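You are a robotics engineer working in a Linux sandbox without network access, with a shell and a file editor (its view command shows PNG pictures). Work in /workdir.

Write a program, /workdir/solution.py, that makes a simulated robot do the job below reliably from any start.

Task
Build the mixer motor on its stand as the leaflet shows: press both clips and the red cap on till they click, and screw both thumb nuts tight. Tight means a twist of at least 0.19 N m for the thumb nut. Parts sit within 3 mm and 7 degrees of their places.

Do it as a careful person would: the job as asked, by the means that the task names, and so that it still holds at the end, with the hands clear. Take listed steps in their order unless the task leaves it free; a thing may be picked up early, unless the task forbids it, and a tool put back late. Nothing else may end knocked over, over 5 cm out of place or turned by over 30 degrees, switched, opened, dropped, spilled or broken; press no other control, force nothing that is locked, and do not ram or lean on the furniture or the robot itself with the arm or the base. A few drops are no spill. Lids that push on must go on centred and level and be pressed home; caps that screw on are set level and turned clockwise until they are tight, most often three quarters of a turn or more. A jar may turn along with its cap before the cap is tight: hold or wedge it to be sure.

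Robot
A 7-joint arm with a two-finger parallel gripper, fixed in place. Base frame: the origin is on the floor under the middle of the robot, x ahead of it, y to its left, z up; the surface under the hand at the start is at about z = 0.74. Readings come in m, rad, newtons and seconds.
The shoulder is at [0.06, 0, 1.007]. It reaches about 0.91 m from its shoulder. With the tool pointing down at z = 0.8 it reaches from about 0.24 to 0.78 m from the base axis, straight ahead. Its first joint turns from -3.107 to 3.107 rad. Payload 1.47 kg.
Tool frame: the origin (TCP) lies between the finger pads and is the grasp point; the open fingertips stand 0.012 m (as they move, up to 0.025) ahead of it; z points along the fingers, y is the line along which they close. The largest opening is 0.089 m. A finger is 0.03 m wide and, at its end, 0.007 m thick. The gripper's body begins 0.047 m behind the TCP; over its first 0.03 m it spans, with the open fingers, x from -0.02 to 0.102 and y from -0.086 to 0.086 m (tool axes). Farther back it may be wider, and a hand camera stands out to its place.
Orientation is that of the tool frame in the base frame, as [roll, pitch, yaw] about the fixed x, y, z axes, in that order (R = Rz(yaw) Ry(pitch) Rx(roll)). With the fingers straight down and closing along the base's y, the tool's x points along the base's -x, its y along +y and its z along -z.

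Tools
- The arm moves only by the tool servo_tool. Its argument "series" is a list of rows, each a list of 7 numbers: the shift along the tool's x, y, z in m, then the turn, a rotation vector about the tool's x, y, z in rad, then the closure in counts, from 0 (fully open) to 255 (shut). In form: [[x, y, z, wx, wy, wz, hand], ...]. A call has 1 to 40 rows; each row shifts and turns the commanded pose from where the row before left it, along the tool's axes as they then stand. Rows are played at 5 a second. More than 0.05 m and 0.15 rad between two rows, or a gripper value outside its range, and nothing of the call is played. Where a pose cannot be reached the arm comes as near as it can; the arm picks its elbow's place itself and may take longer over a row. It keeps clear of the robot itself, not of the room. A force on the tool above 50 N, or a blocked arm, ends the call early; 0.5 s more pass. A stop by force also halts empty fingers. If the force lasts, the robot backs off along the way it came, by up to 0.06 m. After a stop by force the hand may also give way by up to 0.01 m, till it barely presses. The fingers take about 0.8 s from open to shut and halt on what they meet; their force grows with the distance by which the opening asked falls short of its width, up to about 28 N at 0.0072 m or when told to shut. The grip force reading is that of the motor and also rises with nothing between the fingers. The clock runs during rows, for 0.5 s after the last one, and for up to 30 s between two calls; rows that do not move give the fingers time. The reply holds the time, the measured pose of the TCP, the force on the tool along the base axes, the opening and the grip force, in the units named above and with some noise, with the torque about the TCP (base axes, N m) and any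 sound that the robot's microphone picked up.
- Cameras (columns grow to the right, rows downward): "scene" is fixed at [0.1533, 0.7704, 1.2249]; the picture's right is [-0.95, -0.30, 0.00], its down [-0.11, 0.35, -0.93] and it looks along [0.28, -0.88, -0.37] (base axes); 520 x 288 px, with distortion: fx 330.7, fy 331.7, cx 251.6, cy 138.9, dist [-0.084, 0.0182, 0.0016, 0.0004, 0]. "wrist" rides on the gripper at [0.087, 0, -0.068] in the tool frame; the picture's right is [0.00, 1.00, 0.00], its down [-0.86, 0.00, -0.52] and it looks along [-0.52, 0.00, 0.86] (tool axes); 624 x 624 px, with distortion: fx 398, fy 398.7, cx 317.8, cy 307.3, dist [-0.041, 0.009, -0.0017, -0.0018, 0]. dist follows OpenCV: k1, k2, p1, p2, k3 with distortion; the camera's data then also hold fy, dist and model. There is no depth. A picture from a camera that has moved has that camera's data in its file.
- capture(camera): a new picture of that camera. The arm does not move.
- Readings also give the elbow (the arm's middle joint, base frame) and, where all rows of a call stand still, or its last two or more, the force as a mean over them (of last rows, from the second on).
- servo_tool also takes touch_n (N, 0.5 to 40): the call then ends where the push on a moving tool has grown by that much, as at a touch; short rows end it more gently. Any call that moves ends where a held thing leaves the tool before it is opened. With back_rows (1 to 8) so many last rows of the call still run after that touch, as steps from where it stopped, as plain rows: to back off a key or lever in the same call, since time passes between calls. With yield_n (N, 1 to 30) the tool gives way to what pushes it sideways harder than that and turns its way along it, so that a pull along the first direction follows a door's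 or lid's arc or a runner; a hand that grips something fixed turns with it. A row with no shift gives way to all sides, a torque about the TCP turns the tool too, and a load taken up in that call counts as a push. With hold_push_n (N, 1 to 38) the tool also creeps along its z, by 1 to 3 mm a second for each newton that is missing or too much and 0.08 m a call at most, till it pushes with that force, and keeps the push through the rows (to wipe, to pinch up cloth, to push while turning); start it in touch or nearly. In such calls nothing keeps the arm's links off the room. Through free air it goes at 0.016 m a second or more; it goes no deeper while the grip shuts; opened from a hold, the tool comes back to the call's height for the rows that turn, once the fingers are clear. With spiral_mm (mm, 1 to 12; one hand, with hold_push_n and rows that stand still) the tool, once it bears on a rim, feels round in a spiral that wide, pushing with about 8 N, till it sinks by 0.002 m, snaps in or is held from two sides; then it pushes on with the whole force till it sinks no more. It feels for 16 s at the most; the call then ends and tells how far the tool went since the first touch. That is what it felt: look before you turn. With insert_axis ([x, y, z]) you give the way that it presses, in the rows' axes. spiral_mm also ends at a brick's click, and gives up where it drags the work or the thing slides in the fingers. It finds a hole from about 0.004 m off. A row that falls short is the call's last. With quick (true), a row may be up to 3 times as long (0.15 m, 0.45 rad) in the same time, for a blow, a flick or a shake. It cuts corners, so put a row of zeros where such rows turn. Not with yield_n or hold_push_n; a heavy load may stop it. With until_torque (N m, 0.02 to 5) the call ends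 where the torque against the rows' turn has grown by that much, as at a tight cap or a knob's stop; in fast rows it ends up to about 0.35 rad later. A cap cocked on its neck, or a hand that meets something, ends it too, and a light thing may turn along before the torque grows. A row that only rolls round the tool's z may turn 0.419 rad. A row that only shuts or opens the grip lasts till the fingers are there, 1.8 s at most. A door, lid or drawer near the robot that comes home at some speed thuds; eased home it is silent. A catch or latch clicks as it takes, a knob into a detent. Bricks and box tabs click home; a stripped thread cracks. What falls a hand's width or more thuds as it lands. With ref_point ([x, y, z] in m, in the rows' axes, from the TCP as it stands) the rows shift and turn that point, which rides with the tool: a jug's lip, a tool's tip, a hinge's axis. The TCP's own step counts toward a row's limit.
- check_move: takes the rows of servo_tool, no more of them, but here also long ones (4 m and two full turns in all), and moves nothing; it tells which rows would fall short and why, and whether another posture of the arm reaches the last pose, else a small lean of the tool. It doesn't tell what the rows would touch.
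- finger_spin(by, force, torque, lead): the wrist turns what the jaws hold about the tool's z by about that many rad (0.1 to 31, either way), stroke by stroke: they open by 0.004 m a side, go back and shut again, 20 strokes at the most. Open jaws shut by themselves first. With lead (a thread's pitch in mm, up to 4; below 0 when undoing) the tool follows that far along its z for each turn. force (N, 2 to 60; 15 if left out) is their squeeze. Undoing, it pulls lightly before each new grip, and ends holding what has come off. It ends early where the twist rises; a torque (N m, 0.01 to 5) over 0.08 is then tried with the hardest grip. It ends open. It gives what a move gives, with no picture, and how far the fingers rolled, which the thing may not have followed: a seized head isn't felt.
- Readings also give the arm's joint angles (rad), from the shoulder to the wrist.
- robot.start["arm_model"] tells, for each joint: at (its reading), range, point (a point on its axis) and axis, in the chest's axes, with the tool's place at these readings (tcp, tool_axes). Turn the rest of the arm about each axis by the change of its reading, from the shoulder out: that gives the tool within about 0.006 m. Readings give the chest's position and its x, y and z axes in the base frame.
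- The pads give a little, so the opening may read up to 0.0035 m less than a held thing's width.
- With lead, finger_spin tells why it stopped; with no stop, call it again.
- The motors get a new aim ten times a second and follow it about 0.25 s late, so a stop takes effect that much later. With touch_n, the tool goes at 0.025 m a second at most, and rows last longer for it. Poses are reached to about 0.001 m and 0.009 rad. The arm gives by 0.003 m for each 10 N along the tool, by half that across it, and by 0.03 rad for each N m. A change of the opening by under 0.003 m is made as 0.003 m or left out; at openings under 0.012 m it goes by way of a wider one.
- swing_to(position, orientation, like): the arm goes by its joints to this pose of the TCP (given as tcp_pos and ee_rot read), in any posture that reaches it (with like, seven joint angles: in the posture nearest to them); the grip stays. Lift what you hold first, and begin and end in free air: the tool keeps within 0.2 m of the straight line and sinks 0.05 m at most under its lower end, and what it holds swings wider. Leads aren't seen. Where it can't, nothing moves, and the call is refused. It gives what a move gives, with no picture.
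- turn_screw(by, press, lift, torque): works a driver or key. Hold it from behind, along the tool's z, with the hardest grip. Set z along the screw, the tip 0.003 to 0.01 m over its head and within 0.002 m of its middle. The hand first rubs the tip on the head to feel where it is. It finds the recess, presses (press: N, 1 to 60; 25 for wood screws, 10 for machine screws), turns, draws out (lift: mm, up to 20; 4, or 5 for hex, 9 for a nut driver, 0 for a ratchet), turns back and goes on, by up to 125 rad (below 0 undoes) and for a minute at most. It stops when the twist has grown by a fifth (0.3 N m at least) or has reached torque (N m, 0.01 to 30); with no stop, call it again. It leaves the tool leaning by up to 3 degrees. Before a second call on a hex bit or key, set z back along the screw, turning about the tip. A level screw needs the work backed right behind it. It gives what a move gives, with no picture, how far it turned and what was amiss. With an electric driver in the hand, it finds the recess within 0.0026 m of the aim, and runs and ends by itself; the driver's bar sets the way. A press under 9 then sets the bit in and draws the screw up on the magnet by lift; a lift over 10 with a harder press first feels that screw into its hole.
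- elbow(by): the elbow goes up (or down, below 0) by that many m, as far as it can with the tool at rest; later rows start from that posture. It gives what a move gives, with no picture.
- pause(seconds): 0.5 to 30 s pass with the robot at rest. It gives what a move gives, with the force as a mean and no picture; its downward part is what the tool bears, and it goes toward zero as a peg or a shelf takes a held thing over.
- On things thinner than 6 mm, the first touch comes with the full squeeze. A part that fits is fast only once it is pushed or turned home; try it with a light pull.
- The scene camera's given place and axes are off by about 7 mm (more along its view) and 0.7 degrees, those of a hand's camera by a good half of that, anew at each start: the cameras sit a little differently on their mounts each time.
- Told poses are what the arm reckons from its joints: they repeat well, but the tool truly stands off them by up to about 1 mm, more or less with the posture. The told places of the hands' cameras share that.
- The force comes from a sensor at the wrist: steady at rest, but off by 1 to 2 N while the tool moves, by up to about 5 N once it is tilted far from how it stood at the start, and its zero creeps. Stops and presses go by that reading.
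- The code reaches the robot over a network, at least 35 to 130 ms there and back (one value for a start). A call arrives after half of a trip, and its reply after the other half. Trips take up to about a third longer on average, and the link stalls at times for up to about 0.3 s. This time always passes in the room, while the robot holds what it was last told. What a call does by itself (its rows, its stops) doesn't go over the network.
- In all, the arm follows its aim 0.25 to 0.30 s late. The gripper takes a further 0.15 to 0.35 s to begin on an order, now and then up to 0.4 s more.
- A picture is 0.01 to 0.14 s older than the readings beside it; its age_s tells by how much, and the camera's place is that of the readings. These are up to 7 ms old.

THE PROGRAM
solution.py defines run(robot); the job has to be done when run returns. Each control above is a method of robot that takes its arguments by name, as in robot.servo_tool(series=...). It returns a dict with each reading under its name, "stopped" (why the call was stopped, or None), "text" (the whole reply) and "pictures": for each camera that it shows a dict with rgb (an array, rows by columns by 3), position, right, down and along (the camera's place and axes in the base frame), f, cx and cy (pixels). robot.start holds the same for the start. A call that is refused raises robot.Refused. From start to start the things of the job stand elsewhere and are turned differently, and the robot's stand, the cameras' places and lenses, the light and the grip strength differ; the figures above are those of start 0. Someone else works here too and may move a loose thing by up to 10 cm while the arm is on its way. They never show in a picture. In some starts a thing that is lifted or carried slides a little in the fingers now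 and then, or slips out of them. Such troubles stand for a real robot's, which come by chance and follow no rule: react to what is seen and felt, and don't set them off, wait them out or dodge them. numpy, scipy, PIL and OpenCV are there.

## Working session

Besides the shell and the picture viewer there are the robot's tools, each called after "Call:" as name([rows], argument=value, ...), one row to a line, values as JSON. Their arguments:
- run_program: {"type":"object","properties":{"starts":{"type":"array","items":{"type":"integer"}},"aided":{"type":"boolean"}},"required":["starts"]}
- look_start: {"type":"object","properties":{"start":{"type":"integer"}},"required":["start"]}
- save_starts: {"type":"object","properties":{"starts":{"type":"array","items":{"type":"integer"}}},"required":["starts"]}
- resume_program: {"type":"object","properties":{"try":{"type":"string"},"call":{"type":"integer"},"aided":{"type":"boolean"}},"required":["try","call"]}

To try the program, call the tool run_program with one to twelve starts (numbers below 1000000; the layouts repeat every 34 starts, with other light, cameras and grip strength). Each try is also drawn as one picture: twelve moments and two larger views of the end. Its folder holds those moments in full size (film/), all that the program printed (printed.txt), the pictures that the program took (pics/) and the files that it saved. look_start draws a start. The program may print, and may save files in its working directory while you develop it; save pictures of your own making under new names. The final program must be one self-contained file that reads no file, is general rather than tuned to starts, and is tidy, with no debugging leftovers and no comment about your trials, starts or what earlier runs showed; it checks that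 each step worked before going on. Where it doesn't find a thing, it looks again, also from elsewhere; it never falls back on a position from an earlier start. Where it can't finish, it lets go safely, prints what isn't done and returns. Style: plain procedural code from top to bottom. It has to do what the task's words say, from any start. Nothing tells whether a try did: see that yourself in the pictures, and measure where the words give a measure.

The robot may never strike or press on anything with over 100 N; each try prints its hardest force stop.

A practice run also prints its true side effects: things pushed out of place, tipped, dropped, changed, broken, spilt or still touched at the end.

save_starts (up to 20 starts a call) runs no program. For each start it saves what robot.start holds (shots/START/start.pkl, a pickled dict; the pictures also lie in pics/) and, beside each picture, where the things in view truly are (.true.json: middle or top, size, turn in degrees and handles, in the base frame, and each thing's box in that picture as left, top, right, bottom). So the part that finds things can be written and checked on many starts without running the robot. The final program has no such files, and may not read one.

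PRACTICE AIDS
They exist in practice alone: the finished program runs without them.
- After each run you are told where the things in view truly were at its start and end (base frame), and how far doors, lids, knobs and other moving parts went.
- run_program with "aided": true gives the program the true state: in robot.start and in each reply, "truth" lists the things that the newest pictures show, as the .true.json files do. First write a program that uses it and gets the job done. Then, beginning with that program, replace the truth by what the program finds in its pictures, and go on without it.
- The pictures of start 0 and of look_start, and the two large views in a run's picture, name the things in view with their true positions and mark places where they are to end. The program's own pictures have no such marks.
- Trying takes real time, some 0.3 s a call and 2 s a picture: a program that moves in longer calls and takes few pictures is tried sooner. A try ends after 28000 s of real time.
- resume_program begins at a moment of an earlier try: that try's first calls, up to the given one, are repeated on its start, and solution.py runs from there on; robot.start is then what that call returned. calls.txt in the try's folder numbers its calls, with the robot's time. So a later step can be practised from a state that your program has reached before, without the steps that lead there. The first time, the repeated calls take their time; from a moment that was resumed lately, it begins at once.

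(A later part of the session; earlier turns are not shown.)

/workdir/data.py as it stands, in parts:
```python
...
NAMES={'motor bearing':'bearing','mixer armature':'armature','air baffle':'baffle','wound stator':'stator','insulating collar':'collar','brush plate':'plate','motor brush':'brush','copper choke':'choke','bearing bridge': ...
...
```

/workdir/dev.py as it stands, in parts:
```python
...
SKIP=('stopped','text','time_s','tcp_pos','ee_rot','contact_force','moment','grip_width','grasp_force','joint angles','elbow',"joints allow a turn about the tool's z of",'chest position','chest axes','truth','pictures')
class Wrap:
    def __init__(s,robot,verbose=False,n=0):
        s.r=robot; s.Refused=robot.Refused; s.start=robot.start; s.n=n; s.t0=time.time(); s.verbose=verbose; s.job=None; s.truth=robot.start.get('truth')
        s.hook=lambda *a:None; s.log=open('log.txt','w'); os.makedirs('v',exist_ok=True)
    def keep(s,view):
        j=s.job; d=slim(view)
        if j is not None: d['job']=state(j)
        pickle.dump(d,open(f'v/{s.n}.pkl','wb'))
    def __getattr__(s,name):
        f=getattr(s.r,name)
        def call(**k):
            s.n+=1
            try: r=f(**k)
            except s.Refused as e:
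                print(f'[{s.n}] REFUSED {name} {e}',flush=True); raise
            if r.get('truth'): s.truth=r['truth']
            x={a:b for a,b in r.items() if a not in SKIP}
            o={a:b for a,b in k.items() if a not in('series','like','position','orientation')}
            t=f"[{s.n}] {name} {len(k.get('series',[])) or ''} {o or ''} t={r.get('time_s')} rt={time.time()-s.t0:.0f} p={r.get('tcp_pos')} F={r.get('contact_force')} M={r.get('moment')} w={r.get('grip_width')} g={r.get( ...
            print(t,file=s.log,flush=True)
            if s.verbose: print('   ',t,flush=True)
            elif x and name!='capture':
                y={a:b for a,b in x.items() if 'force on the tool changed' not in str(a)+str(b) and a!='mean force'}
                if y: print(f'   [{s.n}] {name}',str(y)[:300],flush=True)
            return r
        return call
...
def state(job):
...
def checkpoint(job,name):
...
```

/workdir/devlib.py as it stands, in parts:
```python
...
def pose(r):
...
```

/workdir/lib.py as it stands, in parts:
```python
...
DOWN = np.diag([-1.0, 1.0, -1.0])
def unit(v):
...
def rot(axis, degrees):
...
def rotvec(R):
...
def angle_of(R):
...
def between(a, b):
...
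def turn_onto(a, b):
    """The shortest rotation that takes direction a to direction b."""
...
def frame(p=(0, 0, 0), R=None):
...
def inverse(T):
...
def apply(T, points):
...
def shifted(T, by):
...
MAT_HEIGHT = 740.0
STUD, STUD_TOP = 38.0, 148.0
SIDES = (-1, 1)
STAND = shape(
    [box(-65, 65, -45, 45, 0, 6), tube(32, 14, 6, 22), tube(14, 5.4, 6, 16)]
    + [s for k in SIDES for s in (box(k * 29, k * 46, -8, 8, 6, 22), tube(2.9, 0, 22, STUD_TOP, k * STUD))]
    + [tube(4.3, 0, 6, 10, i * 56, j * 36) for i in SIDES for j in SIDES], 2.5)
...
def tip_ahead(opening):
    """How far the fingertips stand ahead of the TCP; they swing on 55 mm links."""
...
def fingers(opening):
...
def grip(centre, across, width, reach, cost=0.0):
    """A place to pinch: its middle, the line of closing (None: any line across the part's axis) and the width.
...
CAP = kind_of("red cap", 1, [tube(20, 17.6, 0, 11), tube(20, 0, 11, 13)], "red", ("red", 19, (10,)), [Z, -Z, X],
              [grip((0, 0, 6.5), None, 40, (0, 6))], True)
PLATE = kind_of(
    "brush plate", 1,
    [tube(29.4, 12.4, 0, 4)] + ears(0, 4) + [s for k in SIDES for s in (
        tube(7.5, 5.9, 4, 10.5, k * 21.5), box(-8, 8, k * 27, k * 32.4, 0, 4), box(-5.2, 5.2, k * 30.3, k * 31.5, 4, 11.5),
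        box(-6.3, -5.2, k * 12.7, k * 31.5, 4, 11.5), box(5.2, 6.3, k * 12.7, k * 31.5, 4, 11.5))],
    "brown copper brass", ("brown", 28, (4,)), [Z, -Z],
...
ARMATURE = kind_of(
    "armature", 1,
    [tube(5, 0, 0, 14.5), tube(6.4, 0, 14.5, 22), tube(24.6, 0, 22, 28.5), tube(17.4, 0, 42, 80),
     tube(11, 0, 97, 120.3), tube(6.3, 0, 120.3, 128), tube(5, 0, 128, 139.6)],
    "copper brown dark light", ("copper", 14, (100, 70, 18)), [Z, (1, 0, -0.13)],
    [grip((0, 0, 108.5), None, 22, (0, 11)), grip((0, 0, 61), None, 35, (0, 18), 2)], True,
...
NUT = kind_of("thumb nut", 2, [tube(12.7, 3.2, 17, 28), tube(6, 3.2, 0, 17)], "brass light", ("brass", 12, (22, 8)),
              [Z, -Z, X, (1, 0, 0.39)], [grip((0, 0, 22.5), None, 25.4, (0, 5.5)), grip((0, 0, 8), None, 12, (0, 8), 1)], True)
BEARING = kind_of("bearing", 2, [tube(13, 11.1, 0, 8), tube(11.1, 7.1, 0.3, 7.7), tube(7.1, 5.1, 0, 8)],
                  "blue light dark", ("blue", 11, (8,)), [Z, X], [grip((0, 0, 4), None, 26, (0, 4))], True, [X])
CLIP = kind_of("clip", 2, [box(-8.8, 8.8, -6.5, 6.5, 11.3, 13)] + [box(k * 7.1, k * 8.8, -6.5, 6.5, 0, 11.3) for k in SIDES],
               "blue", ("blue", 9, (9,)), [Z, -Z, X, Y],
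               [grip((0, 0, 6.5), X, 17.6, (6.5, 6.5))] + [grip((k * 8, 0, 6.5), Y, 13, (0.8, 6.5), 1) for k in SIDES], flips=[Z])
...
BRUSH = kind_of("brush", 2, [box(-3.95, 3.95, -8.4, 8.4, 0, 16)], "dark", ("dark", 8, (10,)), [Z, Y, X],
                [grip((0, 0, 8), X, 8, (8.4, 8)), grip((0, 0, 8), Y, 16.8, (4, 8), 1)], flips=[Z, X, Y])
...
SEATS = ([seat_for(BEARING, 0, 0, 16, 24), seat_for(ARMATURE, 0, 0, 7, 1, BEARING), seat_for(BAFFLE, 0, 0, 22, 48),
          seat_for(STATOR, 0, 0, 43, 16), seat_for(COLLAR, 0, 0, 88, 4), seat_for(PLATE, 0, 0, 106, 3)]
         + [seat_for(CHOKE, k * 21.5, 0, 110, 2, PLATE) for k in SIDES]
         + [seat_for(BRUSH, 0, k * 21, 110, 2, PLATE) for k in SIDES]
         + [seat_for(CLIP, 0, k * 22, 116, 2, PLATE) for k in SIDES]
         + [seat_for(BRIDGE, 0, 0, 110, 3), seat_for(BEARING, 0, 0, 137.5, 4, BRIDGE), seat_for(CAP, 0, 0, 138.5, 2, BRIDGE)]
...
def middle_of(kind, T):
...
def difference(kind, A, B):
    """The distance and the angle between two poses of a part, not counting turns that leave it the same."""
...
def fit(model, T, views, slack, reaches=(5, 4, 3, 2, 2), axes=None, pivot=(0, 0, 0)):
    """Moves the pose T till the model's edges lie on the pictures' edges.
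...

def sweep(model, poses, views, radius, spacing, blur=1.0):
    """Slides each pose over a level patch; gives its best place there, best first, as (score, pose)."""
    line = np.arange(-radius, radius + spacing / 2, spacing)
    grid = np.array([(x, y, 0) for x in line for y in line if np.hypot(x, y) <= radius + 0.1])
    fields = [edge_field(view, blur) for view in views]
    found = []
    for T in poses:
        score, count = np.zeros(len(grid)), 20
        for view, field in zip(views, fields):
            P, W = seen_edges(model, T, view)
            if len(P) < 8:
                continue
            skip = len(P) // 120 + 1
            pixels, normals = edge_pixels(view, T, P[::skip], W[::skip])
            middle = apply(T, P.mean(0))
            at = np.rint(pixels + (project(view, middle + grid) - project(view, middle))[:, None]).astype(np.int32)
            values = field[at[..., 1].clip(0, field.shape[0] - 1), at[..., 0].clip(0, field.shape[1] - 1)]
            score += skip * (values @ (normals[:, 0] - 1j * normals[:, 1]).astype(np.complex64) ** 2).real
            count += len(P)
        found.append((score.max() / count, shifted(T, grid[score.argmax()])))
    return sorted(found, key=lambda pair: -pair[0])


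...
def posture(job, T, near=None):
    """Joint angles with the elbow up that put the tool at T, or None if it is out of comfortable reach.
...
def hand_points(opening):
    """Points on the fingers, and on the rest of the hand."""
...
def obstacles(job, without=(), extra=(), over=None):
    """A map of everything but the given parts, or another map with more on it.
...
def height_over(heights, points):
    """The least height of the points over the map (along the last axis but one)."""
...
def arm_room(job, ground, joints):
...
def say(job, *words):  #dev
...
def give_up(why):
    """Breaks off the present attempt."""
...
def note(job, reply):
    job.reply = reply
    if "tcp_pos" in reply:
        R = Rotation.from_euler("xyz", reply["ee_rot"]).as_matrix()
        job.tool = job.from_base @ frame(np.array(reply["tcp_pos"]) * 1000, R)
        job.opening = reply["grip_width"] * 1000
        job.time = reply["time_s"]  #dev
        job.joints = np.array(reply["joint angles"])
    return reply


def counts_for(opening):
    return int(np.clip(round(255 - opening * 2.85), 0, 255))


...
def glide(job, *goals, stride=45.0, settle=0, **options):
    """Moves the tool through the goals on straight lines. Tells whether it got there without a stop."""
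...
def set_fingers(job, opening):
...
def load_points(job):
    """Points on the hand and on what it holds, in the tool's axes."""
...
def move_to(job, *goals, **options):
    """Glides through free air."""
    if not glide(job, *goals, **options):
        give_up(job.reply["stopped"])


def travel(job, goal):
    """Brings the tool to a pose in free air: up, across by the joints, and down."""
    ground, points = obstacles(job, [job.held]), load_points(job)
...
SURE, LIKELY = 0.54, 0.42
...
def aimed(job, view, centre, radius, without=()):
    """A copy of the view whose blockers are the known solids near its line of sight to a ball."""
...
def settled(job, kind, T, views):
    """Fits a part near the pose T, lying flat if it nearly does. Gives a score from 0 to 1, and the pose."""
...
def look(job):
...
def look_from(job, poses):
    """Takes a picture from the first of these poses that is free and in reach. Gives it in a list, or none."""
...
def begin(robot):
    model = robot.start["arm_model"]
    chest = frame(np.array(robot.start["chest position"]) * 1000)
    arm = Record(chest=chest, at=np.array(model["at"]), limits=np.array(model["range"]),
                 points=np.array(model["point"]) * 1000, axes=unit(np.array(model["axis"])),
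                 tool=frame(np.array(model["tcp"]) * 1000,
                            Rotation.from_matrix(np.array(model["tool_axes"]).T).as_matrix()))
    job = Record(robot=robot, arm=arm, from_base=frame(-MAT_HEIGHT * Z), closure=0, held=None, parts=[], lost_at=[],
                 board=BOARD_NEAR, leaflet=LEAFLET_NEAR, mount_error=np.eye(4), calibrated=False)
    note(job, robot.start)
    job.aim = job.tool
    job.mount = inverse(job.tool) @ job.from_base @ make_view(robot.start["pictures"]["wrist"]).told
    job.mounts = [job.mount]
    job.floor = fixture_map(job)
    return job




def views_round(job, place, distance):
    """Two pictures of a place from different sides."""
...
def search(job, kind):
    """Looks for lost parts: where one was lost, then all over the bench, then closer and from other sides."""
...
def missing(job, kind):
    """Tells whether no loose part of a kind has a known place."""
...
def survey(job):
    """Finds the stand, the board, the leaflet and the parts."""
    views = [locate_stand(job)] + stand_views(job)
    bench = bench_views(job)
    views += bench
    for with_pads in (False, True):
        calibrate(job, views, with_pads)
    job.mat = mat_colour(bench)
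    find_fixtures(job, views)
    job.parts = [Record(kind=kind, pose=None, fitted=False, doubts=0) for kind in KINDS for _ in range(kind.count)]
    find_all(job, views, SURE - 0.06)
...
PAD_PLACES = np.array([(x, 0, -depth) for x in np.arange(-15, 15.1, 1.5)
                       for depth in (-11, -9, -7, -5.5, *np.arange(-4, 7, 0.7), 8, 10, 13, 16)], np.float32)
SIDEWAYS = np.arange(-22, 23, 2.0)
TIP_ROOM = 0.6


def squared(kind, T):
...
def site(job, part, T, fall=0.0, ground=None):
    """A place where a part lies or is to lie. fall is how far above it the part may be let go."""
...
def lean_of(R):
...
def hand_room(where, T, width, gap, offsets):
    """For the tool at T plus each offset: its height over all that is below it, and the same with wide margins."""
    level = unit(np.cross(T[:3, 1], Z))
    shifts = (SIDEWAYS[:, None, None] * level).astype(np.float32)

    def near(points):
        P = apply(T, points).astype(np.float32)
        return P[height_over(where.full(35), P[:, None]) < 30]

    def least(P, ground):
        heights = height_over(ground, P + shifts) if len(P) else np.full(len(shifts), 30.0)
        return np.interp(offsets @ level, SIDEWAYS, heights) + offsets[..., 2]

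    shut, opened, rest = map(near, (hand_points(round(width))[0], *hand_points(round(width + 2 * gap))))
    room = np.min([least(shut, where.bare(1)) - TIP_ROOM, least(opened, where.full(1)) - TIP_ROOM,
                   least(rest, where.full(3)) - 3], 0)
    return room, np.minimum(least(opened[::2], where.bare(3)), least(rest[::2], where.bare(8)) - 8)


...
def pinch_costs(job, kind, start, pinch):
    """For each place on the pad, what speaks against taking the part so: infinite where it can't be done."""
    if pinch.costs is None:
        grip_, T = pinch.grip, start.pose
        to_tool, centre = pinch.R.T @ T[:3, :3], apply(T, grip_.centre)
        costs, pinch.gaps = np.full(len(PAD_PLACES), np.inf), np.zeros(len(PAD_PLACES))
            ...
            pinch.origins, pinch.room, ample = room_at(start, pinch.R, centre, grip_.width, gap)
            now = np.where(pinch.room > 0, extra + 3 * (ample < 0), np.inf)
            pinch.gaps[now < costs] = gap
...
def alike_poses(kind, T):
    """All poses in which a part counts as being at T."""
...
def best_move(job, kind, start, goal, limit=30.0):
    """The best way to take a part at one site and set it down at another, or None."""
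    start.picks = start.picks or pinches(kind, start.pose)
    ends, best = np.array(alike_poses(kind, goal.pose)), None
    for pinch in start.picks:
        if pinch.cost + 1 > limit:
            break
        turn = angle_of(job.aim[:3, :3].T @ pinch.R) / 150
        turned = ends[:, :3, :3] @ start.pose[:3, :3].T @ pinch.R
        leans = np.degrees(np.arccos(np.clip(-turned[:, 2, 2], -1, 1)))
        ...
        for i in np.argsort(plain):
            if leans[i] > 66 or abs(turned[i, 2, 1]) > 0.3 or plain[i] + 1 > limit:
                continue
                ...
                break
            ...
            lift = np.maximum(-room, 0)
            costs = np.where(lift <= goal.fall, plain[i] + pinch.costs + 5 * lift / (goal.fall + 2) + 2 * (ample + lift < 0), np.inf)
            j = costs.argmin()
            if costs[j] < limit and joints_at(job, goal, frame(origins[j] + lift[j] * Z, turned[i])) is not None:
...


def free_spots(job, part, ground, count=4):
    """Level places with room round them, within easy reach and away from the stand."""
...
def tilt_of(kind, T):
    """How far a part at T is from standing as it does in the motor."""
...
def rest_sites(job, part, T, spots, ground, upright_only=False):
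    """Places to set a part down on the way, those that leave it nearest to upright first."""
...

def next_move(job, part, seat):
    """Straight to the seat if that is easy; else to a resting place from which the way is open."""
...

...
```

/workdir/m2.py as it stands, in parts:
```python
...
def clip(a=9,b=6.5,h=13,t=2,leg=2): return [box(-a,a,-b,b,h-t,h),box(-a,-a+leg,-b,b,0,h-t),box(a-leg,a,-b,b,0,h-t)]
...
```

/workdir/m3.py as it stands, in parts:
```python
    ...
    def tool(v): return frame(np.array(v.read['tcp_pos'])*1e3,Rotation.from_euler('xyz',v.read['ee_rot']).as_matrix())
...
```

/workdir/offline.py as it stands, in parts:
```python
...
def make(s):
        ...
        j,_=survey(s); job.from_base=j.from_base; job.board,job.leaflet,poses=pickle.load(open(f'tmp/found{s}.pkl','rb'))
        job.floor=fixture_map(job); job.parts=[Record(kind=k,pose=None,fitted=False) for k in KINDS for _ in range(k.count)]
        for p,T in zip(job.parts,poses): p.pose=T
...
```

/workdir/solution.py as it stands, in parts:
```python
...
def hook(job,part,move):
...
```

```bash
cd /workdir
python - <<'E'
import re
def sub(path,a,b,n=1):
    s=open(path).read(); assert s.count(a)>=1,(path,a); open(path,'w').write(s.replace(a,b) if n==0 else s.replace(a,b,n))
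# --- vision: sweep in any plane
sub('src/30_vision.py','''def sweep(model, poses, views, radius, spacing, blur=1.0):
    """Slides each pose over a level patch; gives its best place there, best first, as (score, pose)."""
    line = np.arange(-radius, radius + spacing / 2, spacing)
    grid = np.array([(x, y, 0) for x in line for y in line if np.hypot(x, y) <= radius + 0.1])''',
'''def sweep(model, poses, views, radius, spacing, blur=1.0, plane=(X, Y)):
    """Slides each pose over a flat patch; gives its best place there, best first, as (score, pose)."""
    line = np.arange(-radius, radius + spacing / 2, spacing)
    grid = np.array([(x, y) for x in line for y in line if np.hypot(x, y) <= radius + 0.1]) @ np.array(plane)''')
# --- arm
sub('src/40_arm.py','''        job.joints = np.array(reply["joint angles"])
    return reply
''','''        job.joints = np.array(reply["joint angles"])
        job.clicked |= any(word in str(reply.get("heard")) for word in ("snap", "click"))
        if job.held and (abs(job.opening - job.width) > 2.5 or "left the tool" in str(reply["stopped"])):
            job.aim = job.tool
            give_up(f"the {job.held.kind.name} has slipped")
    return reply
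''')
sub('src/40_arm.py','''    if not glide(job, *goals, **options):
        give_up(job.reply["stopped"])
''','''    if not glide(job, *goals, **options):
        give_up(job.reply["stopped"])
    if np.linalg.norm(job.tool[:3, 3] - job.aim[:3, 3]) > 2.5 or angle_of(inverse(job.aim) @ job.tool) > 1.5:
        say(job, "resync", job.tool[:3, 3] - job.aim[:3, 3], angle_of(inverse(job.aim) @ job.tool))  #dev
        job.aim = job.tool
''')
sub('src/50_look.py','parts=[], lost_at=[],','parts=[], lost_at=[], clicked=False,')
sub('src/50_look.py','''    return job




def views_round''','''    return job


def views_round''')
sub('src/50_look.py','fitted=False, doubts=0)','fitted=False, doubts=0, moves=0)')
# --- planner: graded margins, nut straight
sub('src/60_plan.py','''    """For the tool at T plus each offset: its height over all that is below it, and the same with wide margins."""''',
'''    """For the tool at T plus each offset: its height over all that is below it, and the same with three wider margins."""''')
sub('src/60_plan.py','''    return room, np.minimum(least(opened[::2], where.bare(3)), least(rest[::2], where.bare(8)) - 8)''',
'''    return room, np.array([least(opened[::2], where.bare(2)), least(opened[::2], where.bare(4)), least(rest[::2], where.bare(8)) - 8])''')
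sub('src/60_plan.py','TIP_ROOM = 0.6\n','TIP_ROOM = 0.6\nMARGIN_COSTS = np.array([2.5, 1.5, 1.5])\n')
sub('src/60_plan.py','extra + 3 * (ample < 0)','extra + MARGIN_COSTS @ (ample < 0)')
sub('src/60_plan.py','''            costs = np.where(lift <= goal.fall, plain[i] + pinch.costs + 5 * lift / (goal.fall + 2) + 2 * (ample + lift < 0), np.inf)
''','''            costs = plain[i] + pinch.costs + 5 * lift / (goal.fall + 2) + MARGIN_COSTS @ (ample + lift < 0)
            costs[(lift > goal.fall) | screwed & OFF_AXIS] = np.inf
''')
sub('src/60_plan.py','''            if leans[i] > 66 or abs(turned[i, 2, 1]) > 0.3 or plain[i] + 1 > limit:''',
'''            if leans[i] > (1 if screwed else 66) or abs(turned[i, 2, 1]) > 0.3 or plain[i] + 1 > limit:''')
sub('src/60_plan.py','''    ends, best = np.array(alike_poses(kind, goal.pose)), None
    for pinch in start.picks:
        if pinch.cost + 1 > limit:
            break
''','''    ends, best = np.array(alike_poses(kind, goal.pose)), None
    screwed = kind is NUT and goal.seat is not None
    for pinch in start.picks:
        if pinch.cost + 1 > limit:
            break
''')
sub('src/60_plan.py','SIDEWAYS = np','OFF_AXIS = (PAD_PLACES[:, 0] != 0) | (PAD_PLACES[:, 2] < -4.5)\nSIDEWAYS = np')
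s=open('src/60_plan.py').read()
i=s.index('def next_move')
s=s[:i]+'''def seat_site(job, part, seat, ground):
    goal = site(job, part, seat.pose, seat.fall, ground)
    goal.seat = seat
    return goal


def next_move(job, part, seat, ground=None):
    """Straight to the seat if that is easy; else, or with no seat, to a resting place from which the way is open."""
    kind, ground = part.kind, ground or obstacles(job, [part])
    start = site(job, part, part.pose, ground=ground)
    goal = seat and seat_site(job, part, seat, ground)
    direct = goal and best_move(job, kind, start, goal)
    if direct and direct.cost < EASY:
        return direct
    spots, fallback = free_spots(job, part, ground), None
    for rest in rest_sites(job, part, part.pose, spots, ground):
        move = best_move(job, kind, start, rest)
        if move and (not goal or best_move(job, kind, rest, goal, EASY) or tilt_of(kind, rest.pose) > 5 and any(
                best_move(job, kind, rest, later) for later in rest_sites(job, part, rest.pose, spots[:2], ground, True))):
            return move if not direct or move.cost < direct.cost else direct
        if move and not fallback and tilt_of(kind, rest.pose) < tilt_of(kind, part.pose) - 30:
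            fallback = move
        if all(pinch.costs is not None and pinch.costs.min() == np.inf for pinch in start.picks):
            break
    return direct or fallback


def loose_parts(job, near=np.zeros(3)):
    """The parts that lie at known places and are still to be fitted, the nearest first."""
    parts = [part for part in job.parts if not part.fitted and part.pose is not None]
    return sorted(parts, key=lambda part: np.linalg.norm((middle_of(part.kind, part.pose) - near)[:2]))


def hemmed_in_later(job, part):
    """Tells whether the growing motor would make a part hard to take."""
    last = max(i for i, seat in enumerate(SEATS) if seat.kind is part.kind)
    done = [p for p in job.parts if p is part or all(seat.kind is not p.kind for seat in SEATS[last + 1:])]
    ground = obstacles(job, done, [(seat.kind.model.solids, seat.pose) for seat in SEATS[:last]])
    move = next_move(job, part, SEATS[last], ground)
    return move is None or move.cost > EASY - 3


def choose_move(job, seat):
    """The next part to be moved, and how: one for the seat, or else one that is in the way of such."""
    wanted = [part for part in loose_parts(job) if part.kind is seat.kind]
    for part in sorted(wanted, key=lambda part: part.doubts // 2):
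        move = next_move(job, part, seat)
        if move:
            return part, move
    for place in [middle_of(part.kind, part.pose) for part in wanted] + [np.zeros(3)]:
        for part in loose_parts(job, place):
            if part.moves < 2 and np.linalg.norm((middle_of(part.kind, part.pose) - place)[:2]) < 50 + 1.2 * part.kind.top + part.kind.radius:
                move = next_move(job, part, None)
                if move:
                    part.moves += 1
                    return part, move
    give_up(f"no way was found to take the {seat.kind.name}")
'''
s=s.replace('TIP_ROOM = 0.6\n','TIP_ROOM = 0.6\nEASY = 19\n')
open('src/60_plan.py','w').write(s)
E
cat > src/70_handle.py <<'E'


# ---------------------------------------------------------------- taking a part

def focused(job, views, kind, T, without):
    return [aimed(job, view, middle_of(kind, T), 1.3 * kind.radius + 8, without) for view in views]


def refit(job, part, views):
    """The score and the pose of a loose part near the pose in which it was last seen."""
    kind, T = part.kind, part.pose
    shown = focused(job, views, kind, T, [part])
    centre = frame(kind.middle)
    poses = [T] + [T @ centre @ frame(R=rot(X, 90)) @ inverse(centre)] * (kind is BRUSH)
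    return max((settled(job, kind, near, shown) for _, near in sweep(kind.model, poses, shown, 4, 0.5, 1.5)), key=lambda pair: pair[0])


def carried(kind, old, new):
    """The least motion that takes a part from the one pose to the other."""
    if kind.round:
        new = min((new @ S for S in kind.same), key=lambda T: between(old[:3, 2], T[:3, 2]))
        return frame(new[:3, 3], turn_onto(old[:3, 2], new[:3, 2]) @ old[:3, :3]) @ inverse(old)
    return min((new @ S @ inverse(old) for S in kind.same), key=angle_of)


def side_views(job, hover):
    """A picture from beside and behind a pose, with the hand turned the same way."""
    return look_from(job, (hover @ frame(offset) for offset in
                           [(-45, 30, -45), (-45, -30, -45), (0, 45, -50), (0, -45, -50), (0, 45, -90), (0, -45, -90)]))


def lose(job, part, why):
    """Forgets where a part is, so that it is looked for there first."""
    job.lost_at.append(middle_of(part.kind, part.pose))
    part.pose, part.doubts = None, part.doubts + 1
    give_up(why)


def approach(job, part, move):
    """Brings the open hand over a part and looks closely. Gives the pose for the grip, or None if the part lies otherwise."""
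    kind, start = part.kind, move.start.pose
    set_fingers(job, move.grip.width + 2 * move.gap)
    tips = apply(move.pick, hand_points(round(move.grip.width))[0])[:, 2].min()
    hover = shifted(move.pick, np.clip(apply(start, kind.skin)[:, 2].max() + 14 - tips, 25, 70) * Z)
    views = side_views(job, hover)
    for last in (False, True):
        if last:
            travel(job, carried(kind, start, part.pose) @ hover)
            views.append(look(job))
        if views:
            score, T = refit(job, part, views)
            say(job, "refit", score, np.array(difference(kind, start, T)), middle_of(kind, T), tilt_of(kind, T), job.robot.miss(kind, T))  #dev
            if score < LIKELY - 0.04 * min(part.doubts, 3) or last and refit(job, part, views[-1:])[0] < 0.25:
                lose(job, part, f"the {kind.name} is no longer where it was")
            part.pose = T
            distance, angle = difference(kind, start, T)
            if distance > 3 or angle > 7:
                return None
    return carried(kind, start, part.pose) @ move.pick


def lower(job, goal, force=3.0, **options):
    """Sinks to a pose, but stops at a touch. Gives how far above the pose the tool ends."""
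    glide(job, goal, touch_n=force, **options)
    return job.tool[2, 3] - goal[2, 3]


def depth_of(kind, where, T):
    """How far a part at T has to rise to be clear of all that stands round it."""
    return max(-height_over(where.bare(5), apply(T, kind.skin)), 0)


def take(job, part, move, pick):
    """Grips a part and lifts it."""
    kind, width = part.kind, move.grip.width
    above = shifted(pick, (job.aim[2, 3] - pick[2, 3]) * Z)
    move_to(job, above)
    if lower(job, pick) > 2.5 and lower(job, pick) > 2.5:
        say(job, "blocked", job.tool[:3, 3] - pick[:3, 3], np.array(job.reply["contact_force"]))  #dev
        move_to(job, above)
        lose(job, part, f"something is in the way of the fingers at the {kind.name}")
    set_fingers(job, 0)
    say(job, "grip", job.opening, width, job.reply["grasp_force"], np.array(job.reply["contact_force"]), job.tool[:3, 3] - pick[:3, 3])  #dev
    if not width - 3 < job.opening < width + 1.5:
        set_fingers(job, max(width, job.opening) + 2 * move.gap)
        move_to(job, above)
        lose(job, part, f"the {kind.name} was not gripped as planned")
    job.held, job.width, job.taken_at = part, job.opening, pick
    job.in_hand = shifted(inverse(move.pick) @ move.start.pose, (inverse(job.tool) @ pick)[:3, 3] * (1, 0, 1))
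    on_stand = np.linalg.norm(part.pose[:2, 3]) < 45
    move_to(job, shifted(job.aim, max(40, on_stand * depth_of(kind, move.start, part.pose) + 10) * Z), stride=14)


def check_hold(job, view):
    """Finds how the part sits in the fingers now: about as it was taken, or slid and swung between the pads."""
    part, kind, axes = job.held, job.held.kind, view.tool[:3, :3]
    T = view.tool @ job.in_hand
    shown = focused(job, [view], kind, T, [part])
    pivot = apply(inverse(job.in_hand), (0, 0, 18))
    still = fit(kind.model, T, shown, (1.2, 0.3, 0.8, 0.3, 0.6, 0.5), (5, 4, 3, 2, 2, 2), axes, pivot)
    about = frame(apply(T, pivot), axes)
    swung = [about @ frame(R=rot(Y, angle)) @ inverse(about) @ T for angle in (0, -3, 3, -6, 6, -10, 10, -15, 15, -21, 21)]
    down = unit(axes[:, 1] * axes[2, 1] - Z)
    starts = [T] + [pose for _, pose in sweep(kind.model, [shifted(S, 4 * down) for S in swung], shown, 6, 0.5, 1.0, [down])[:3]]
    slid = max((fit(kind.model, S, shown, (1.5, 0.3, 1.5, 0.5, 4, 0.7), (4, 3, 3, 2, 2, 2), axes, pivot) for S in starts), key=lambda pair: pair[1])
    T, match = slid if slid[1] > still[1] + 0.05 else still
    change = inverse(view.tool) @ T @ inverse(job.in_hand)
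    say(job, "hold", still[1], slid[1], apply(inverse(view.tool), middle_of(kind, T)) - middle_of(kind, job.in_hand), np.degrees(rotvec(change[:3, :3]))[1], job.robot.miss(kind, T))  #dev
    job.in_hand = inverse(view.tool) @ T
    if match < 0.22:
        give_up(f"the {kind.name} does not sit in the fingers as it should")


# ---------------------------------------------------------------- setting a part down or into the motor

SHORT = 3.4


def host_error(job, seat, views):
    """How the thing that takes a part stands off the pose it was thought to have."""
    host = next((p for p in job.parts if p.fitted and p.kind is seat.host), None)
    if host:
        model, T, shown = host.kind.model, host.pose, focused(job, views, host.kind, host.pose, [host])
    else:
        model, T, shown = STAND, np.eye(4), [aimed(job, view, 70 * Z, 110, [STAND]) for view in views]
    found, match = fit(model, T, shown, (1, 1, 0.7, 0, 0, 1 if seat.host is PLATE else 0), (4, 3, 2, 2))
    say(job, "host", match, found[:3, 3] - T[:3, 3], np.degrees(rotvec((found @ inverse(T))[:3, :3]))[2])  #dev
    return found @ inverse(T) if match > 0.25 else np.eye(4)


def placing_pose(job, move):
    """The tool's pose that has the held part at the goal, and how far above that the hand has to stop."""
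    kind = job.held.kind
    exact, options = carried(kind, job.aim @ job.in_hand, move.end) @ job.aim, []
    for turn in (0, 4, -4, 8, -8, 15, -15) if kind.round else (0,):
        T = move.end @ frame(R=rot(Z, turn)) @ inverse(move.end) @ exact
        options.append((T, max(-hand_room(move.goal, T, move.grip.width, 3, np.zeros(3))[0], 0), abs(turn) / 10))
    T, lift, _ = min(options, key=lambda option: option[1] + option[2])
    if lift > move.goal.fall + 2.5 or posture(job, shifted(T, lift * Z), job.joints) is None:
        say(job, "lift", lift)  #dev
        give_up(f"there is no room for the hand to set the {kind.name} down")
    return T, lift


def feel_in(job, place):
    """Lets a part that bears on a rim feel for its way in. Gives how far above its place the tool ends."""
    note(job, job.robot.servo_tool(series=[[0.0] * 6 + [job.closure]] * 3, hold_push_n=6, spiral_mm=3,
                                   insert_axis=(job.aim[:3, :3].T @ -Z).tolist()))
    say(job, "spiral", job.tool[:3, 3] - place[:3, 3], np.array(job.reply["contact_force"]))  #dev
    job.aim = job.tool
    return job.tool[2, 3] - place[2, 3]


def insert(job, place, seated):
    """Lowers the held part till it rests, or the hand has to stop. Tells whether it got to its place."""
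    deeper = shifted(place, -1.5 * Z)
    short = lower(job, deeper) - 1.5
    say(job, "set", short, bool(job.reply["stopped"]), (job.tool[:3, 3] - place[:3, 3])[:2], (job.tool @ job.in_hand)[:3, 3])  #dev
    if short > SHORT and seated:
        short = lower(job, shifted(job.aim, (deeper[2, 3] - job.aim[2, 3]) * Z), 7, yield_n=1.5) - 1.5
        say(job, "yield", short, bool(job.reply["stopped"]), (job.tool[:3, 3] - place[:3, 3])[:2], np.array(job.reply["contact_force"]))  #dev
        job.aim = job.tool
    if short > SHORT and seated:
        short = feel_in(job, place)
    return short < SHORT + 2 * (not seated)


def bring(job, move):
    """Carries the held part to the goal of a move and lowers it there. Gives the way back up."""
    kind, goal = job.held.kind, move.goal
    entry = max(depth_of(kind, goal, move.end), move.lift) + 12
    hover = shifted(move.place, (entry - move.lift) * Z)
    views = side_views(job, hover) if goal.seat else []
    for attempt in range(3):
        travel(job, hover)
        views = views[:1] + [look(job)]
        check_hold(job, views[-1])
        error = host_error(job, goal.seat, views) if goal.seat else np.eye(4)
        place, lift = placing_pose(job, move)
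        place = error @ shifted(place, (lift + 1.5 * (lift > 1)) * Z)
        hover = shifted(place, (entry - lift) * Z)
        move_to(job, hover)
        if insert(job, place, goal.seat is not None):
            return (entry - lift + 25) * Z
        move_to(job, shifted(job.aim, (hover[2, 3] - job.aim[2, 3]) * Z), stride=10)
        if not goal.seat:
            job.lost_at.append(move.end[:3, 3])
            break
    give_up(f"the {kind.name} does not go to its place")


def press_home(job, most):
    """Pushes down in small steps till a click is heard or the push has grown to the given force."""
    start, rest, job.clicked = job.aim, job.reply["contact_force"][2], False
    for depth in np.arange(2, 14, 0.8):
        if not glide(job, shifted(start, -depth * Z)) or job.clicked or job.reply["contact_force"][2] - rest > most:
            break
    say(job, "press", job.clicked, depth, np.array(job.reply["contact_force"]), job.tool[:3, 3] - start[:3, 3])  #dev
    glide(job, start)
    return job.clicked


def press_with_tips(job, part):
    """Presses a clip or the cap home with the shut fingers."""
    top = apply(part.pose, part.kind.top * Z)
    set_fingers(job, 0)
    ground = obstacles(job, [part])
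    for yaw in sorted((0, 180, 90, 270), key=lambda yaw: angle_of(job.aim[:3, :3].T @ rot(Z, yaw) @ DOWN)):
        outward = np.sign(top[1]) * Y * 8 * (part.kind is CLIP and yaw in (90, 270))
        T = frame(top + outward + tip_ahead(0) * Z, rot(Z, yaw) @ DOWN)
        joints = posture(job, T)
        if joints is not None and arm_room(job, ground, joints) > 0 and height_over(ground(3), apply(T, load_points(job))) > -1:
            travel(job, shifted(T, 30 * Z))
            clicked = lower(job, shifted(T, -4 * Z)) < 4 + SHORT + 2 and press_home(job, 36)
            move_to(job, shifted(job.aim, 45 * Z), stride=20)
            return clicked
    return False


def screw_down(job):
    """Turns the nut in the fingers till the twist reaches TIGHT. Tells whether it did."""
    for _ in range(6):
        reply = note(job, job.robot.finger_spin(by=31, torque=TIGHT, lead=1.0))
        job.aim, job.closure = job.tool, counts_for(job.opening)
        say(job, "spin", reply.get("fingers rolled"), (job.tool @ job.in_hand)[:3, 3], reply["stopped"])  #dev
        if reply["stopped"] or (job.tool @ job.in_hand)[2, 3] < SEATS[-1].pose[2, 3] - 3:
            break
    return "torque asked for" in str(reply["stopped"])


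def seen_in_seat(job, part, seat):
    """Looks at a part that was let go over its seat. Tells whether it sits there; if not, notes where it is."""
    kind, views = part.kind, [look(job)] + side_views(job, job.aim)
    error = np.eye(4) if kind is ARMATURE else host_error(job, seat, views)
    shown = focused(job, views, kind, part.pose, [part])
    match = fit(kind.model, error @ part.pose, shown, (0.7, 0.7, 1, 1, 1, 1), (4, 3, 2, 2))[1]
    T, best = max((fit(kind.model, shifted(error @ part.pose, up * Z), shown, (1.5, 1.5, 3, 8, 8, 3), (5, 4, 3, 2, 2, 2))
                   for up in (0, 3, 6, 10)), key=lambda pair: pair[1])
    distance, angle = difference(kind, inverse(error) @ T, part.pose)
    say(job, "inspect", match, best, (inverse(error) @ T)[:3, 3] - part.pose[:3, 3], angle, "true", job.robot.miss(kind, part.pose))  #dev
    if match > 0.3 and (best < match + 0.1 or distance < 4 and angle < 7):
        return True
    part.pose = T
    if best < 0.4:
        lose(job, part, f"the {kind.name} is not in its place")
    return False


def put(job, part, move):
    """Sets the held part down at the goal of a move; in its seat, also makes it fast and checks it."""
    kind, seat = part.kind, move.goal.seat
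    up = bring(job, move)
    if hasattr(job.robot, "hook"): job.robot.hook(job, part, move)  #dev
    job.held, part.pose = None, move.end
    fast = not seat or kind not in (CLIP, CAP, NUT) or (screw_down(job) if kind is NUT else press_home(job, 24))
    set_fingers(job, move.grip.width + 6)
    move_to(job, shifted(job.aim, up), stride=20)
    if seat and seen_in_seat(job, part, seat):
        part.fitted = fast or kind is not NUT and press_with_tips(job, part)
E
cat > src/80_main.py <<'E'


# ---------------------------------------------------------------- the job

def rise(job):
    """Lifts the hand straight up, clear of the motor and the loose parts."""
    depth = -height_over(obstacles(job, [job.held])(8), apply(job.aim, load_points(job)))
    glide(job, shifted(job.aim, np.clip(depth + 30, 0, 170) * Z), stride=20)


def recover(job):
    """After a mishap: puts back what is still in the fingers, notes where to look, and lifts the hand clear."""
    part, job.held = job.held, None
    note(job, job.robot.pause(seconds=1))
    job.aim = job.tool
    if part:
        place = job.tool[:3, 3] * (1, 1, 0)
        if job.opening > 2:
            job.held, job.width, place = part, job.opening, middle_of(part.kind, part.pose)
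            rise(job)
            travel(job, shifted(job.taken_at, 45 * Z))
            lower(job, job.taken_at)
            job.held = None
            set_fingers(job, job.opening + 7)
            glide(job, shifted(job.aim, 45 * Z), stride=20)
        job.lost_at.append(place)
        part.pose = None
    rise(job)


def attempt(job, step, *arguments):
    """Runs a step; after a mishap in it, brings the hand back to a safe state."""
    for action in [functools.partial(step, job, *arguments)] + [functools.partial(recover, job)] * 3:
        try:
            return action()
        except (RuntimeError, job.robot.Refused) as why:
            print(f"Trying again: {why}.")


def shift_part(job, part, move):
    say(job, "PLAN", part.kind.name, move.cost, "w", move.grip.width, "lean", round(lean_of(move.pick)), round(lean_of(move.place)), "lift", move.lift, "seat" if move.goal.seat else move.end[:3, 3])  #dev
    pick = approach(job, part, move)
    if pick is not None:
        take(job, part, move, pick)
        put(job, part, move)


def clear_stand(job):
    """Moves one part away that the growing motor would hem in. Tells when there is none left."""
    if job.lost_at:
        search(job, BEARING)
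    for part in loose_parts(job):
        if not part.moves and np.linalg.norm(middle_of(part.kind, part.pose)[:2]) < 170:
            move = part.kind is not ARMATURE and hemmed_in_later(job, part) and next_move(job, part, None)
            if move:
                return shift_part(job, part, move)
            part.moves = 1
    return True


def work_on(job, seat):
    """Takes the next step toward filling a seat."""
    if job.lost_at or missing(job, seat.kind):
        search(job, seat.kind)
    if missing(job, seat.kind):
        give_up(f"the {seat.kind.name} was not found")
    shift_part(job, *choose_move(job, seat))


def fitted_count(job):
    return sum(part.fitted for part in job.parts)


def build(job):
    any(attempt(job, clear_stand) for _ in range(12))
    for number, seat in enumerate(SEATS):
        if fitted_count(job) == number: job.robot.checkpoint(job, number)  #dev
        for _ in range(14):
            if fitted_count(job) == number:
                attempt(job, work_on, seat)
        if fitted_count(job) == number:
            break


def run(robot):
    job = begin(robot)
    try:
        survey(job)
        build(job)
    except (RuntimeError, robot.Refused) as why:
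        print(f"Stopped: {why}.")
    left = [seat.kind.name for seat in SEATS[fitted_count(job):]]
    print("Not done: " + ", ".join(left) if left else "The motor is built.")
E
sed -i 's/^STUD, STUD_TOP = 38.0, 148.0/STUD, STUD_TOP = 38.0, 148.0\nTIGHT = 0.3/' src/20_models.py
python - <<'E'
s=open('/workdir/dev.py').read()
s=s.replace("""    def __getattr__(s,name):""","""    def checkpoint(s,job,name): checkpoint(job,name)
    def miss(s,kind,T):
        import lib
        if not s.truth: return ''
        c=lib.middle_of(kind,T); C=[(lib.apply(s.job.from_base,np.array(t['centre'])*1000),t['tilt']) for t in s.truth if NAMES.get(t['name'])==kind.name]
        if not C: return 'T?'
        p,t=min(C,key=lambda p:np.linalg.norm(p[0]-c)); return 'T'+str(np.round(p-c,1)).replace(' ',',').replace(',,',',').replace('[,','[')+(f' tilt{t}' if t else '')
    def __getattr__(s,name):""")
s=s.replace("class Wrap:","""NAMES={'motor bearing':'bearing','mixer armature':'armature','air baffle':'air baffle','wound stator':'stator','insulating collar':'collar','brush plate':'brush plate','motor brush':'brush','copper choke':'choke','bearing bridge':'bridge','brush clip':'clip','thumb nut':'thumb nut','bearing cap':'red cap'}
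class Wrap:""")
s=s.replace("        if j is not None: d['job']=state(j)\n","        if j is not None: d['job']=state(j); d['truth']=s.truth\n")
s=s.replace("if 'force on the tool changed' not in str(a)+str(b) and a!='mean force'}","if 'force on the tool changed' not in str(a)+str(b) and a not in('mean force','fingers rolled','strokes')}")
open('/workdir/dev.py','w').write(s)
E
cat > exp_main.py <<'E'
import sys; sys.path.insert(0,'/workdir')
import lib
from lib import *
import dev, traceback
np.set_printoptions(suppress=True,linewidth=200)
def run(robot):
    job=dev.start(robot)
    try:
        if not job.parts:
            survey(job)
            say(job,'SURVEY',[p.kind.name+str(job.robot.miss(p.kind,p.pose) if 0 else '') for p in job.parts if p.pose is None])
        build(job)
    except Exception: traceback.print_exc(file=sys.stdout)
    say(job,'END',fitted_count(job))
    print(' '*3000+'.')
E
cp exp_main.py solution.py; ./mk.sh; python -c "import lib"; sed -i 's/fitted=False)/fitted=False,doubts=0,moves=0)/g' offline.py
```

```text
(no output)
```

Call:
run_program(starts=[2,3,4,9], aided=true)

```text
start 2: the program ran to its end; ended at 74 s after 37 calls; force stops 0; side effects: mot bearing0 is still touched; picture: runs/018_start2/film.png
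truly, at the start (base frame, m): motor bearing middle [0.235, 0.42, 0.744], turned -57.0 degrees; motor bearing middle [0.101, 0.489, 0.753], turned 77.0 degrees; mixer armature middle [-0.071, 0.611, 0.81], turned -58.0 degrees; air baffle middle [0.29, 0.312, 0.755], turned -51.0 degrees; wound stator middle [0.42, 0.252, 0.767], turned -130.0 degrees; insulating collar middle [0.375, 0.386, 0.749], turned 84.0 degrees; brush plate middle [0.659, 0.372, 0.746], turned -84.0 degrees; motor brush middle [0.189, 0.38, 0.748], turned 88.0 degrees; copper choke middle [0.135, 0.813, 0.749], turned -107.0 degrees; motor brush middle [0.024, 0.779, 0.748], turned -97.0 degrees; copper choke middle [0.192, 0.468, 0.749], turned -122.0 degrees; bearing bridge middle [0.559, 0.277, 0.757], turned 171.0 degrees; brush clip middle [0.136, 0.518, 0.755], turned -137.0 degrees; thumb nut middle [-0.001, 0.672, 0.763], turned 72.0 degrees; brush clip middle [0.409, 0.467, 0.746], turned -176.0 degrees; thumb nut middle [-0.009, 0.565, 0.754], turned -39.0 degrees
truly, at the end (base frame, m): motor bearing middle [0.305, 0.481, 0.777], turned -72.0 degrees; motor bearing middle [0.101, 0.489, 0.753], turned 77.0 degrees; mixer armature middle [-0.071, 0.611, 0.81], turned -58.0 degrees; air baffle middle [0.29, 0.312, 0.755], turned -51.0 degrees; wound stator middle [0.42, 0.252, 0.767], turned -130.0 degrees; insulating collar middle [0.375, 0.386, 0.749], turned 84.0 degrees; motor brush middle [0.189, 0.38, 0.748], turned 88.0 degrees; copper choke middle [0.135, 0.813, 0.749], turned -107.0 degrees; motor brush middle [0.024, 0.779, 0.748], turned -97.0 degrees; copper choke middle [0.192, 0.468, 0.749], turned -122.0 degrees; brush clip middle [0.136, 0.518, 0.755], turned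 -137.0 degrees; thumb nut middle [-0.001, 0.672, 0.763], turned 72.0 degrees; brush clip middle [0.409, 0.467, 0.746], turned -176.0 degrees; thumb nut middle [-0.009, 0.565, 0.754], turned -39.0 degrees; bearing cap middle [0.287, 0.54, 0.753], turned 98.0 degrees; motor leaflet middle [0.453, 0.604, 0.873], turned -46.0 degrees
                                                                                                                                                                                                                                                                                                                                                                                                                                                                                                                                                                                                                                                                                                                                                                                                                                                                                                                                                                                                                                                                                                                                                                                                                                                                                                                                                                                                                                                                                                                                                                                                                                                                                                                                                                                                                                                                                                                                                                                                                                                                                                                                                   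                                                                                                                                                                                                                                                                                                                                                                                                                                               .

start 3: the program ran to its end; ended at 89 s after 42 calls; force stops 0; side effects: mot bearing1 is still touched; picture: runs/018_start3/film.png
truly, at the start (base frame, m): motor bearing middle [0.521, 0.508, 0.753], turned -144.0 degrees; motor bearing middle [0.672, 0.464, 0.744], turned -42.0 degrees; mixer armature middle [0.736, 0.512, 0.81], turned -162.0 degrees; air baffle middle [0.376, 0.036, 0.755], turned -130.0 degrees; wound stator middle [0.483, 0.048, 0.767], turned -78.0 degrees; insulating collar middle [0.421, -0.131, 0.749], turned -165.0 degrees; motor brush middle [0.477, 0.579, 0.748], turned -103.0 degrees; copper choke middle [0.57, 0.244, 0.749], turned -63.0 degrees; motor brush middle [0.359, 0.579, 0.748], turned -13.0 degrees; copper choke middle [0.355, 0.166, 0.749], turned -69.0 degrees; bearing bridge middle [0.526, -0.112, 0.757], turned -121.0 degrees; brush clip middle [0.34, 0.301, 0.746], turned 116.0 degrees; thumb nut middle [0.586, 0.562, 0.754], turned 72.0 degrees; brush clip middle [0.333, 0.263, 0.746], turned 51.0 degrees; thumb nut middle [0.472, 0.215, 0.76], turned -74.0 degrees; bearing cap middle [0.413, 0.253, 0.747], turned -145.0 degrees
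truly, at the end (base frame, m): motor bearing middle [0.521, 0.508, 0.753], turned -144.0 degrees; motor bearing middle [0.507, 0.174, 0.778], turned -57.0 degrees; mixer armature middle [0.736, 0.512, 0.81], turned -162.0 degrees; air baffle middle [0.376, 0.036, 0.755], turned -130.0 degrees; wound stator middle [0.483, 0.048, 0.767], turned -78.0 degrees; motor brush middle [0.477, 0.579, 0.748], turned -103.0 degrees; copper choke middle [0.57, 0.244, 0.749], turned -63.0 degrees; motor brush middle [0.359, 0.579, 0.748], turned -13.0 degrees; bearing bridge middle [0.526, -0.112, 0.757], turned -121.0 degrees; brush clip middle [0.34, 0.301, 0.746], turned 116.0 degrees; thumb nut middle [0.586, 0.562, 0.754], turned 72.0 degrees; brush clip middle [0.333, 0.263, 0.746], turned 51.0 degrees; thumb nut middle [0.472, 0.215, 0.76], turned -74.0 degrees; bearing cap middle [0.413, 0.253, 0.747], turned -145.0 degrees; motor leaflet middle [0.694, 0.155, 0.873], turned -90.0 degrees; motor parts board middle [0.47, 0.42, 0.753], turned -90.0 degrees
                                                                                                                                                                                                                                                                                                                                                                                                                                                                                                                                                                                                                                                                                                                                                                                                                                                                                                                                                                                                                                                                                                                                                                                                                                                                                                                                                                                  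                                                                                                                                                                                                                                                                                                                                                                                                                                                                                                                                                                                                                                                                                                                                                                                                                                                                                                                                                                                                                                                                                                                                                                                                                .

start 4: the program ran to its end; ended at 81 s after 37 calls; force stops 0; side effects: mot bearing0 is still touched; picture: runs/018_start4/film.png
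truly, at the start (base frame, m): motor bearing middle [0.525, 0.2, 0.75], turned -38.0 degrees; motor bearing middle [0.459, 0.158, 0.744], turned 134.0 degrees; mixer armature middle [0.149, 0.395, 0.81], turned 168.0 degrees; air baffle middle [0.392, 0.205, 0.755], turned 86.0 degrees; wound stator middle [0.55, 0.117, 0.767], turned -118.0 degrees; insulating collar middle [0.632, -0.004, 0.749], turned 163.0 degrees; brush plate middle [0.747, 0.058, 0.746], turned 151.0 degrees; motor brush middle [0.591, 0.196, 0.748], turned -54.0 degrees; copper choke middle [0.235, 0.291, 0.749], turned -119.0 degrees; bearing bridge middle [0.847, 0.181, 0.757], turned -151.0 degrees; brush clip middle [0.311, 0.325, 0.755], turned 118.0 degrees; thumb nut middle [0.432, 0.354, 0.763], turned -97.0 degrees; brush clip middle [0.496, 0.361, 0.746], turned -137.0 degrees; thumb nut middle [0.446, 0.607, 0.754], turned 116.0 degrees; bearing cap middle [0.33, 0.456, 0.756], turned 28.0 degrees; motor parts board middle [0.318, 0.417, 0.753], turned -45.0 degrees
truly, at the end (base frame, m): motor bearing middle [0.517, 0.27, 0.782], turned -114.0 degrees; motor bearing middle [0.459, 0.158, 0.744], turned 134.0 degrees; mixer armature middle [0.149, 0.395, 0.81], turned 168.0 degrees; air baffle middle [0.392, 0.205, 0.755], turned 86.0 degrees; wound stator middle [0.55, 0.117, 0.767], turned -118.0 degrees; insulating collar middle [0.632, -0.004, 0.749], turned 163.0 degrees; brush plate middle [0.747, 0.058, 0.746], turned 151.0 degrees; motor brush middle [0.591, 0.196, 0.748], turned -54.0 degrees; bearing bridge middle [0.847, 0.181, 0.757], turned -151.0 degrees; thumb nut middle [0.432, 0.354, 0.763], turned -97.0 degrees; brush clip middle [0.496, 0.361, 0.746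], turned -137.0 degrees; thumb nut middle [0.446, 0.607, 0.754], turned 116.0 degrees; motor leaflet middle [0.664, 0.388, 0.873], turned -45.0 degrees; motor parts board middle [0.318, 0.417, 0.753], turned -45.0 degrees
                                                                                                                                                                                                                                                                                                                                                                                                                                                                                                                                                                                                                                                                                                                                                                                                                                                                                                                                                                                                                                                                                                                                                                                                                                                                                                                                                                                                                                                                                                                                                                                                                                                                                                                                                                                                                                                                                                                                                                                                                                                                                                                                                                                                                                                                 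                                                                                                                                                                                                                                                                                                                                 .

start 9: the program ran to its end; ended at 79 s after 41 calls; force stops 0; side effects: mot bearing1 is still touched; picture: runs/018_start9/film.png
truly, at the start (base frame, m): motor bearing middle [0.381, -0.127, 0.744], turned 85.0 degrees; motor bearing middle [0.471, -0.319, 0.744], turned 115.0 degrees; mixer armature middle [0.385, 0.067, 0.81], turned -153.0 degrees; air baffle middle [0.454, -0.138, 0.755], turned 108.0 degrees; wound stator middle [0.561, -0.329, 0.767], turned -115.0 degrees; insulating collar middle [0.469, -0.515, 0.749], turned -119.0 degrees; brush plate middle [0.593, -0.515, 0.746], turned 45.0 degrees; motor brush middle [0.598, 0.126, 0.757], turned 107.0 degrees; copper choke middle [0.391, 0.144, 0.749], turned -21.0 degrees; motor brush middle [0.54, -0.12, 0.754], turned -31.0 degrees; copper choke middle [0.55, 0.228, 0.749], turned 154.0 degrees; bearing bridge middle [0.711, -0.499, 0.757], turned -128.0 degrees; brush clip middle [0.505, 0.096, 0.755], turned -81.0 degrees; thumb nut middle [0.514, 0.04, 0.763], turned -96.0 degrees; thumb nut middle [0.766, 0.065, 0.754], turned 19.0 degrees; bearing cap middle [0.537, -0.041, 0.756], turned -135.0 degrees
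truly, at the end (base frame, m): motor bearing middle [0.381, -0.127, 0.744], turned 85.0 degrees; motor bearing middle [0.555, -0.177, 0.777], turned 130.0 degrees; mixer armature middle [0.385, 0.067, 0.81], turned -153.0 degrees; air baffle middle [0.454, -0.138, 0.755], turned 108.0 degrees; wound stator middle [0.561, -0.329, 0.767], turned -115.0 degrees; brush plate middle [0.593, -0.515, 0.746], turned 45.0 degrees; motor brush middle [0.598, 0.126, 0.757], turned 107.0 degrees; copper choke middle [0.391, 0.144, 0.749], turned -21.0 degrees; motor brush middle [0.54, -0.12, 0.754], turned -31.0 degrees; copper choke middle [0.55, 0.228, 0.749], turned 154.0 degrees; bearing bridge middle [0.711, -0.499, 0.757], turned -128.0 degrees; brush clip middle [0.505, 0.096, 0.755], turned -81.0 degrees; thumb nut middle [0.514, 0.04, 0.763], turned -96.0 degrees; thumb nut middle [0.766, 0.065, 0.754], turned 19.0 degrees; bearing cap middle [0.537, -0.041, 0.756], turned -135.0 degrees; motor leaflet middle [0.749, -0.203, 0.873], turned -90.0 degrees
                                                                                                                                                                                                                                                                                                                                                                                                                                                                                                                                                                                                                                                                                                                                                                                                                                                                                                                                                                                                                                                                                                                                                                                                                                                                                                                                                                                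                                                                                                                                                                                                                                                                                                                                                                                                                                                                                                                                                                                                                                                                                                                                                                                                                                                                                                                                                                                                                                                                                                                                                                                                                  .
```

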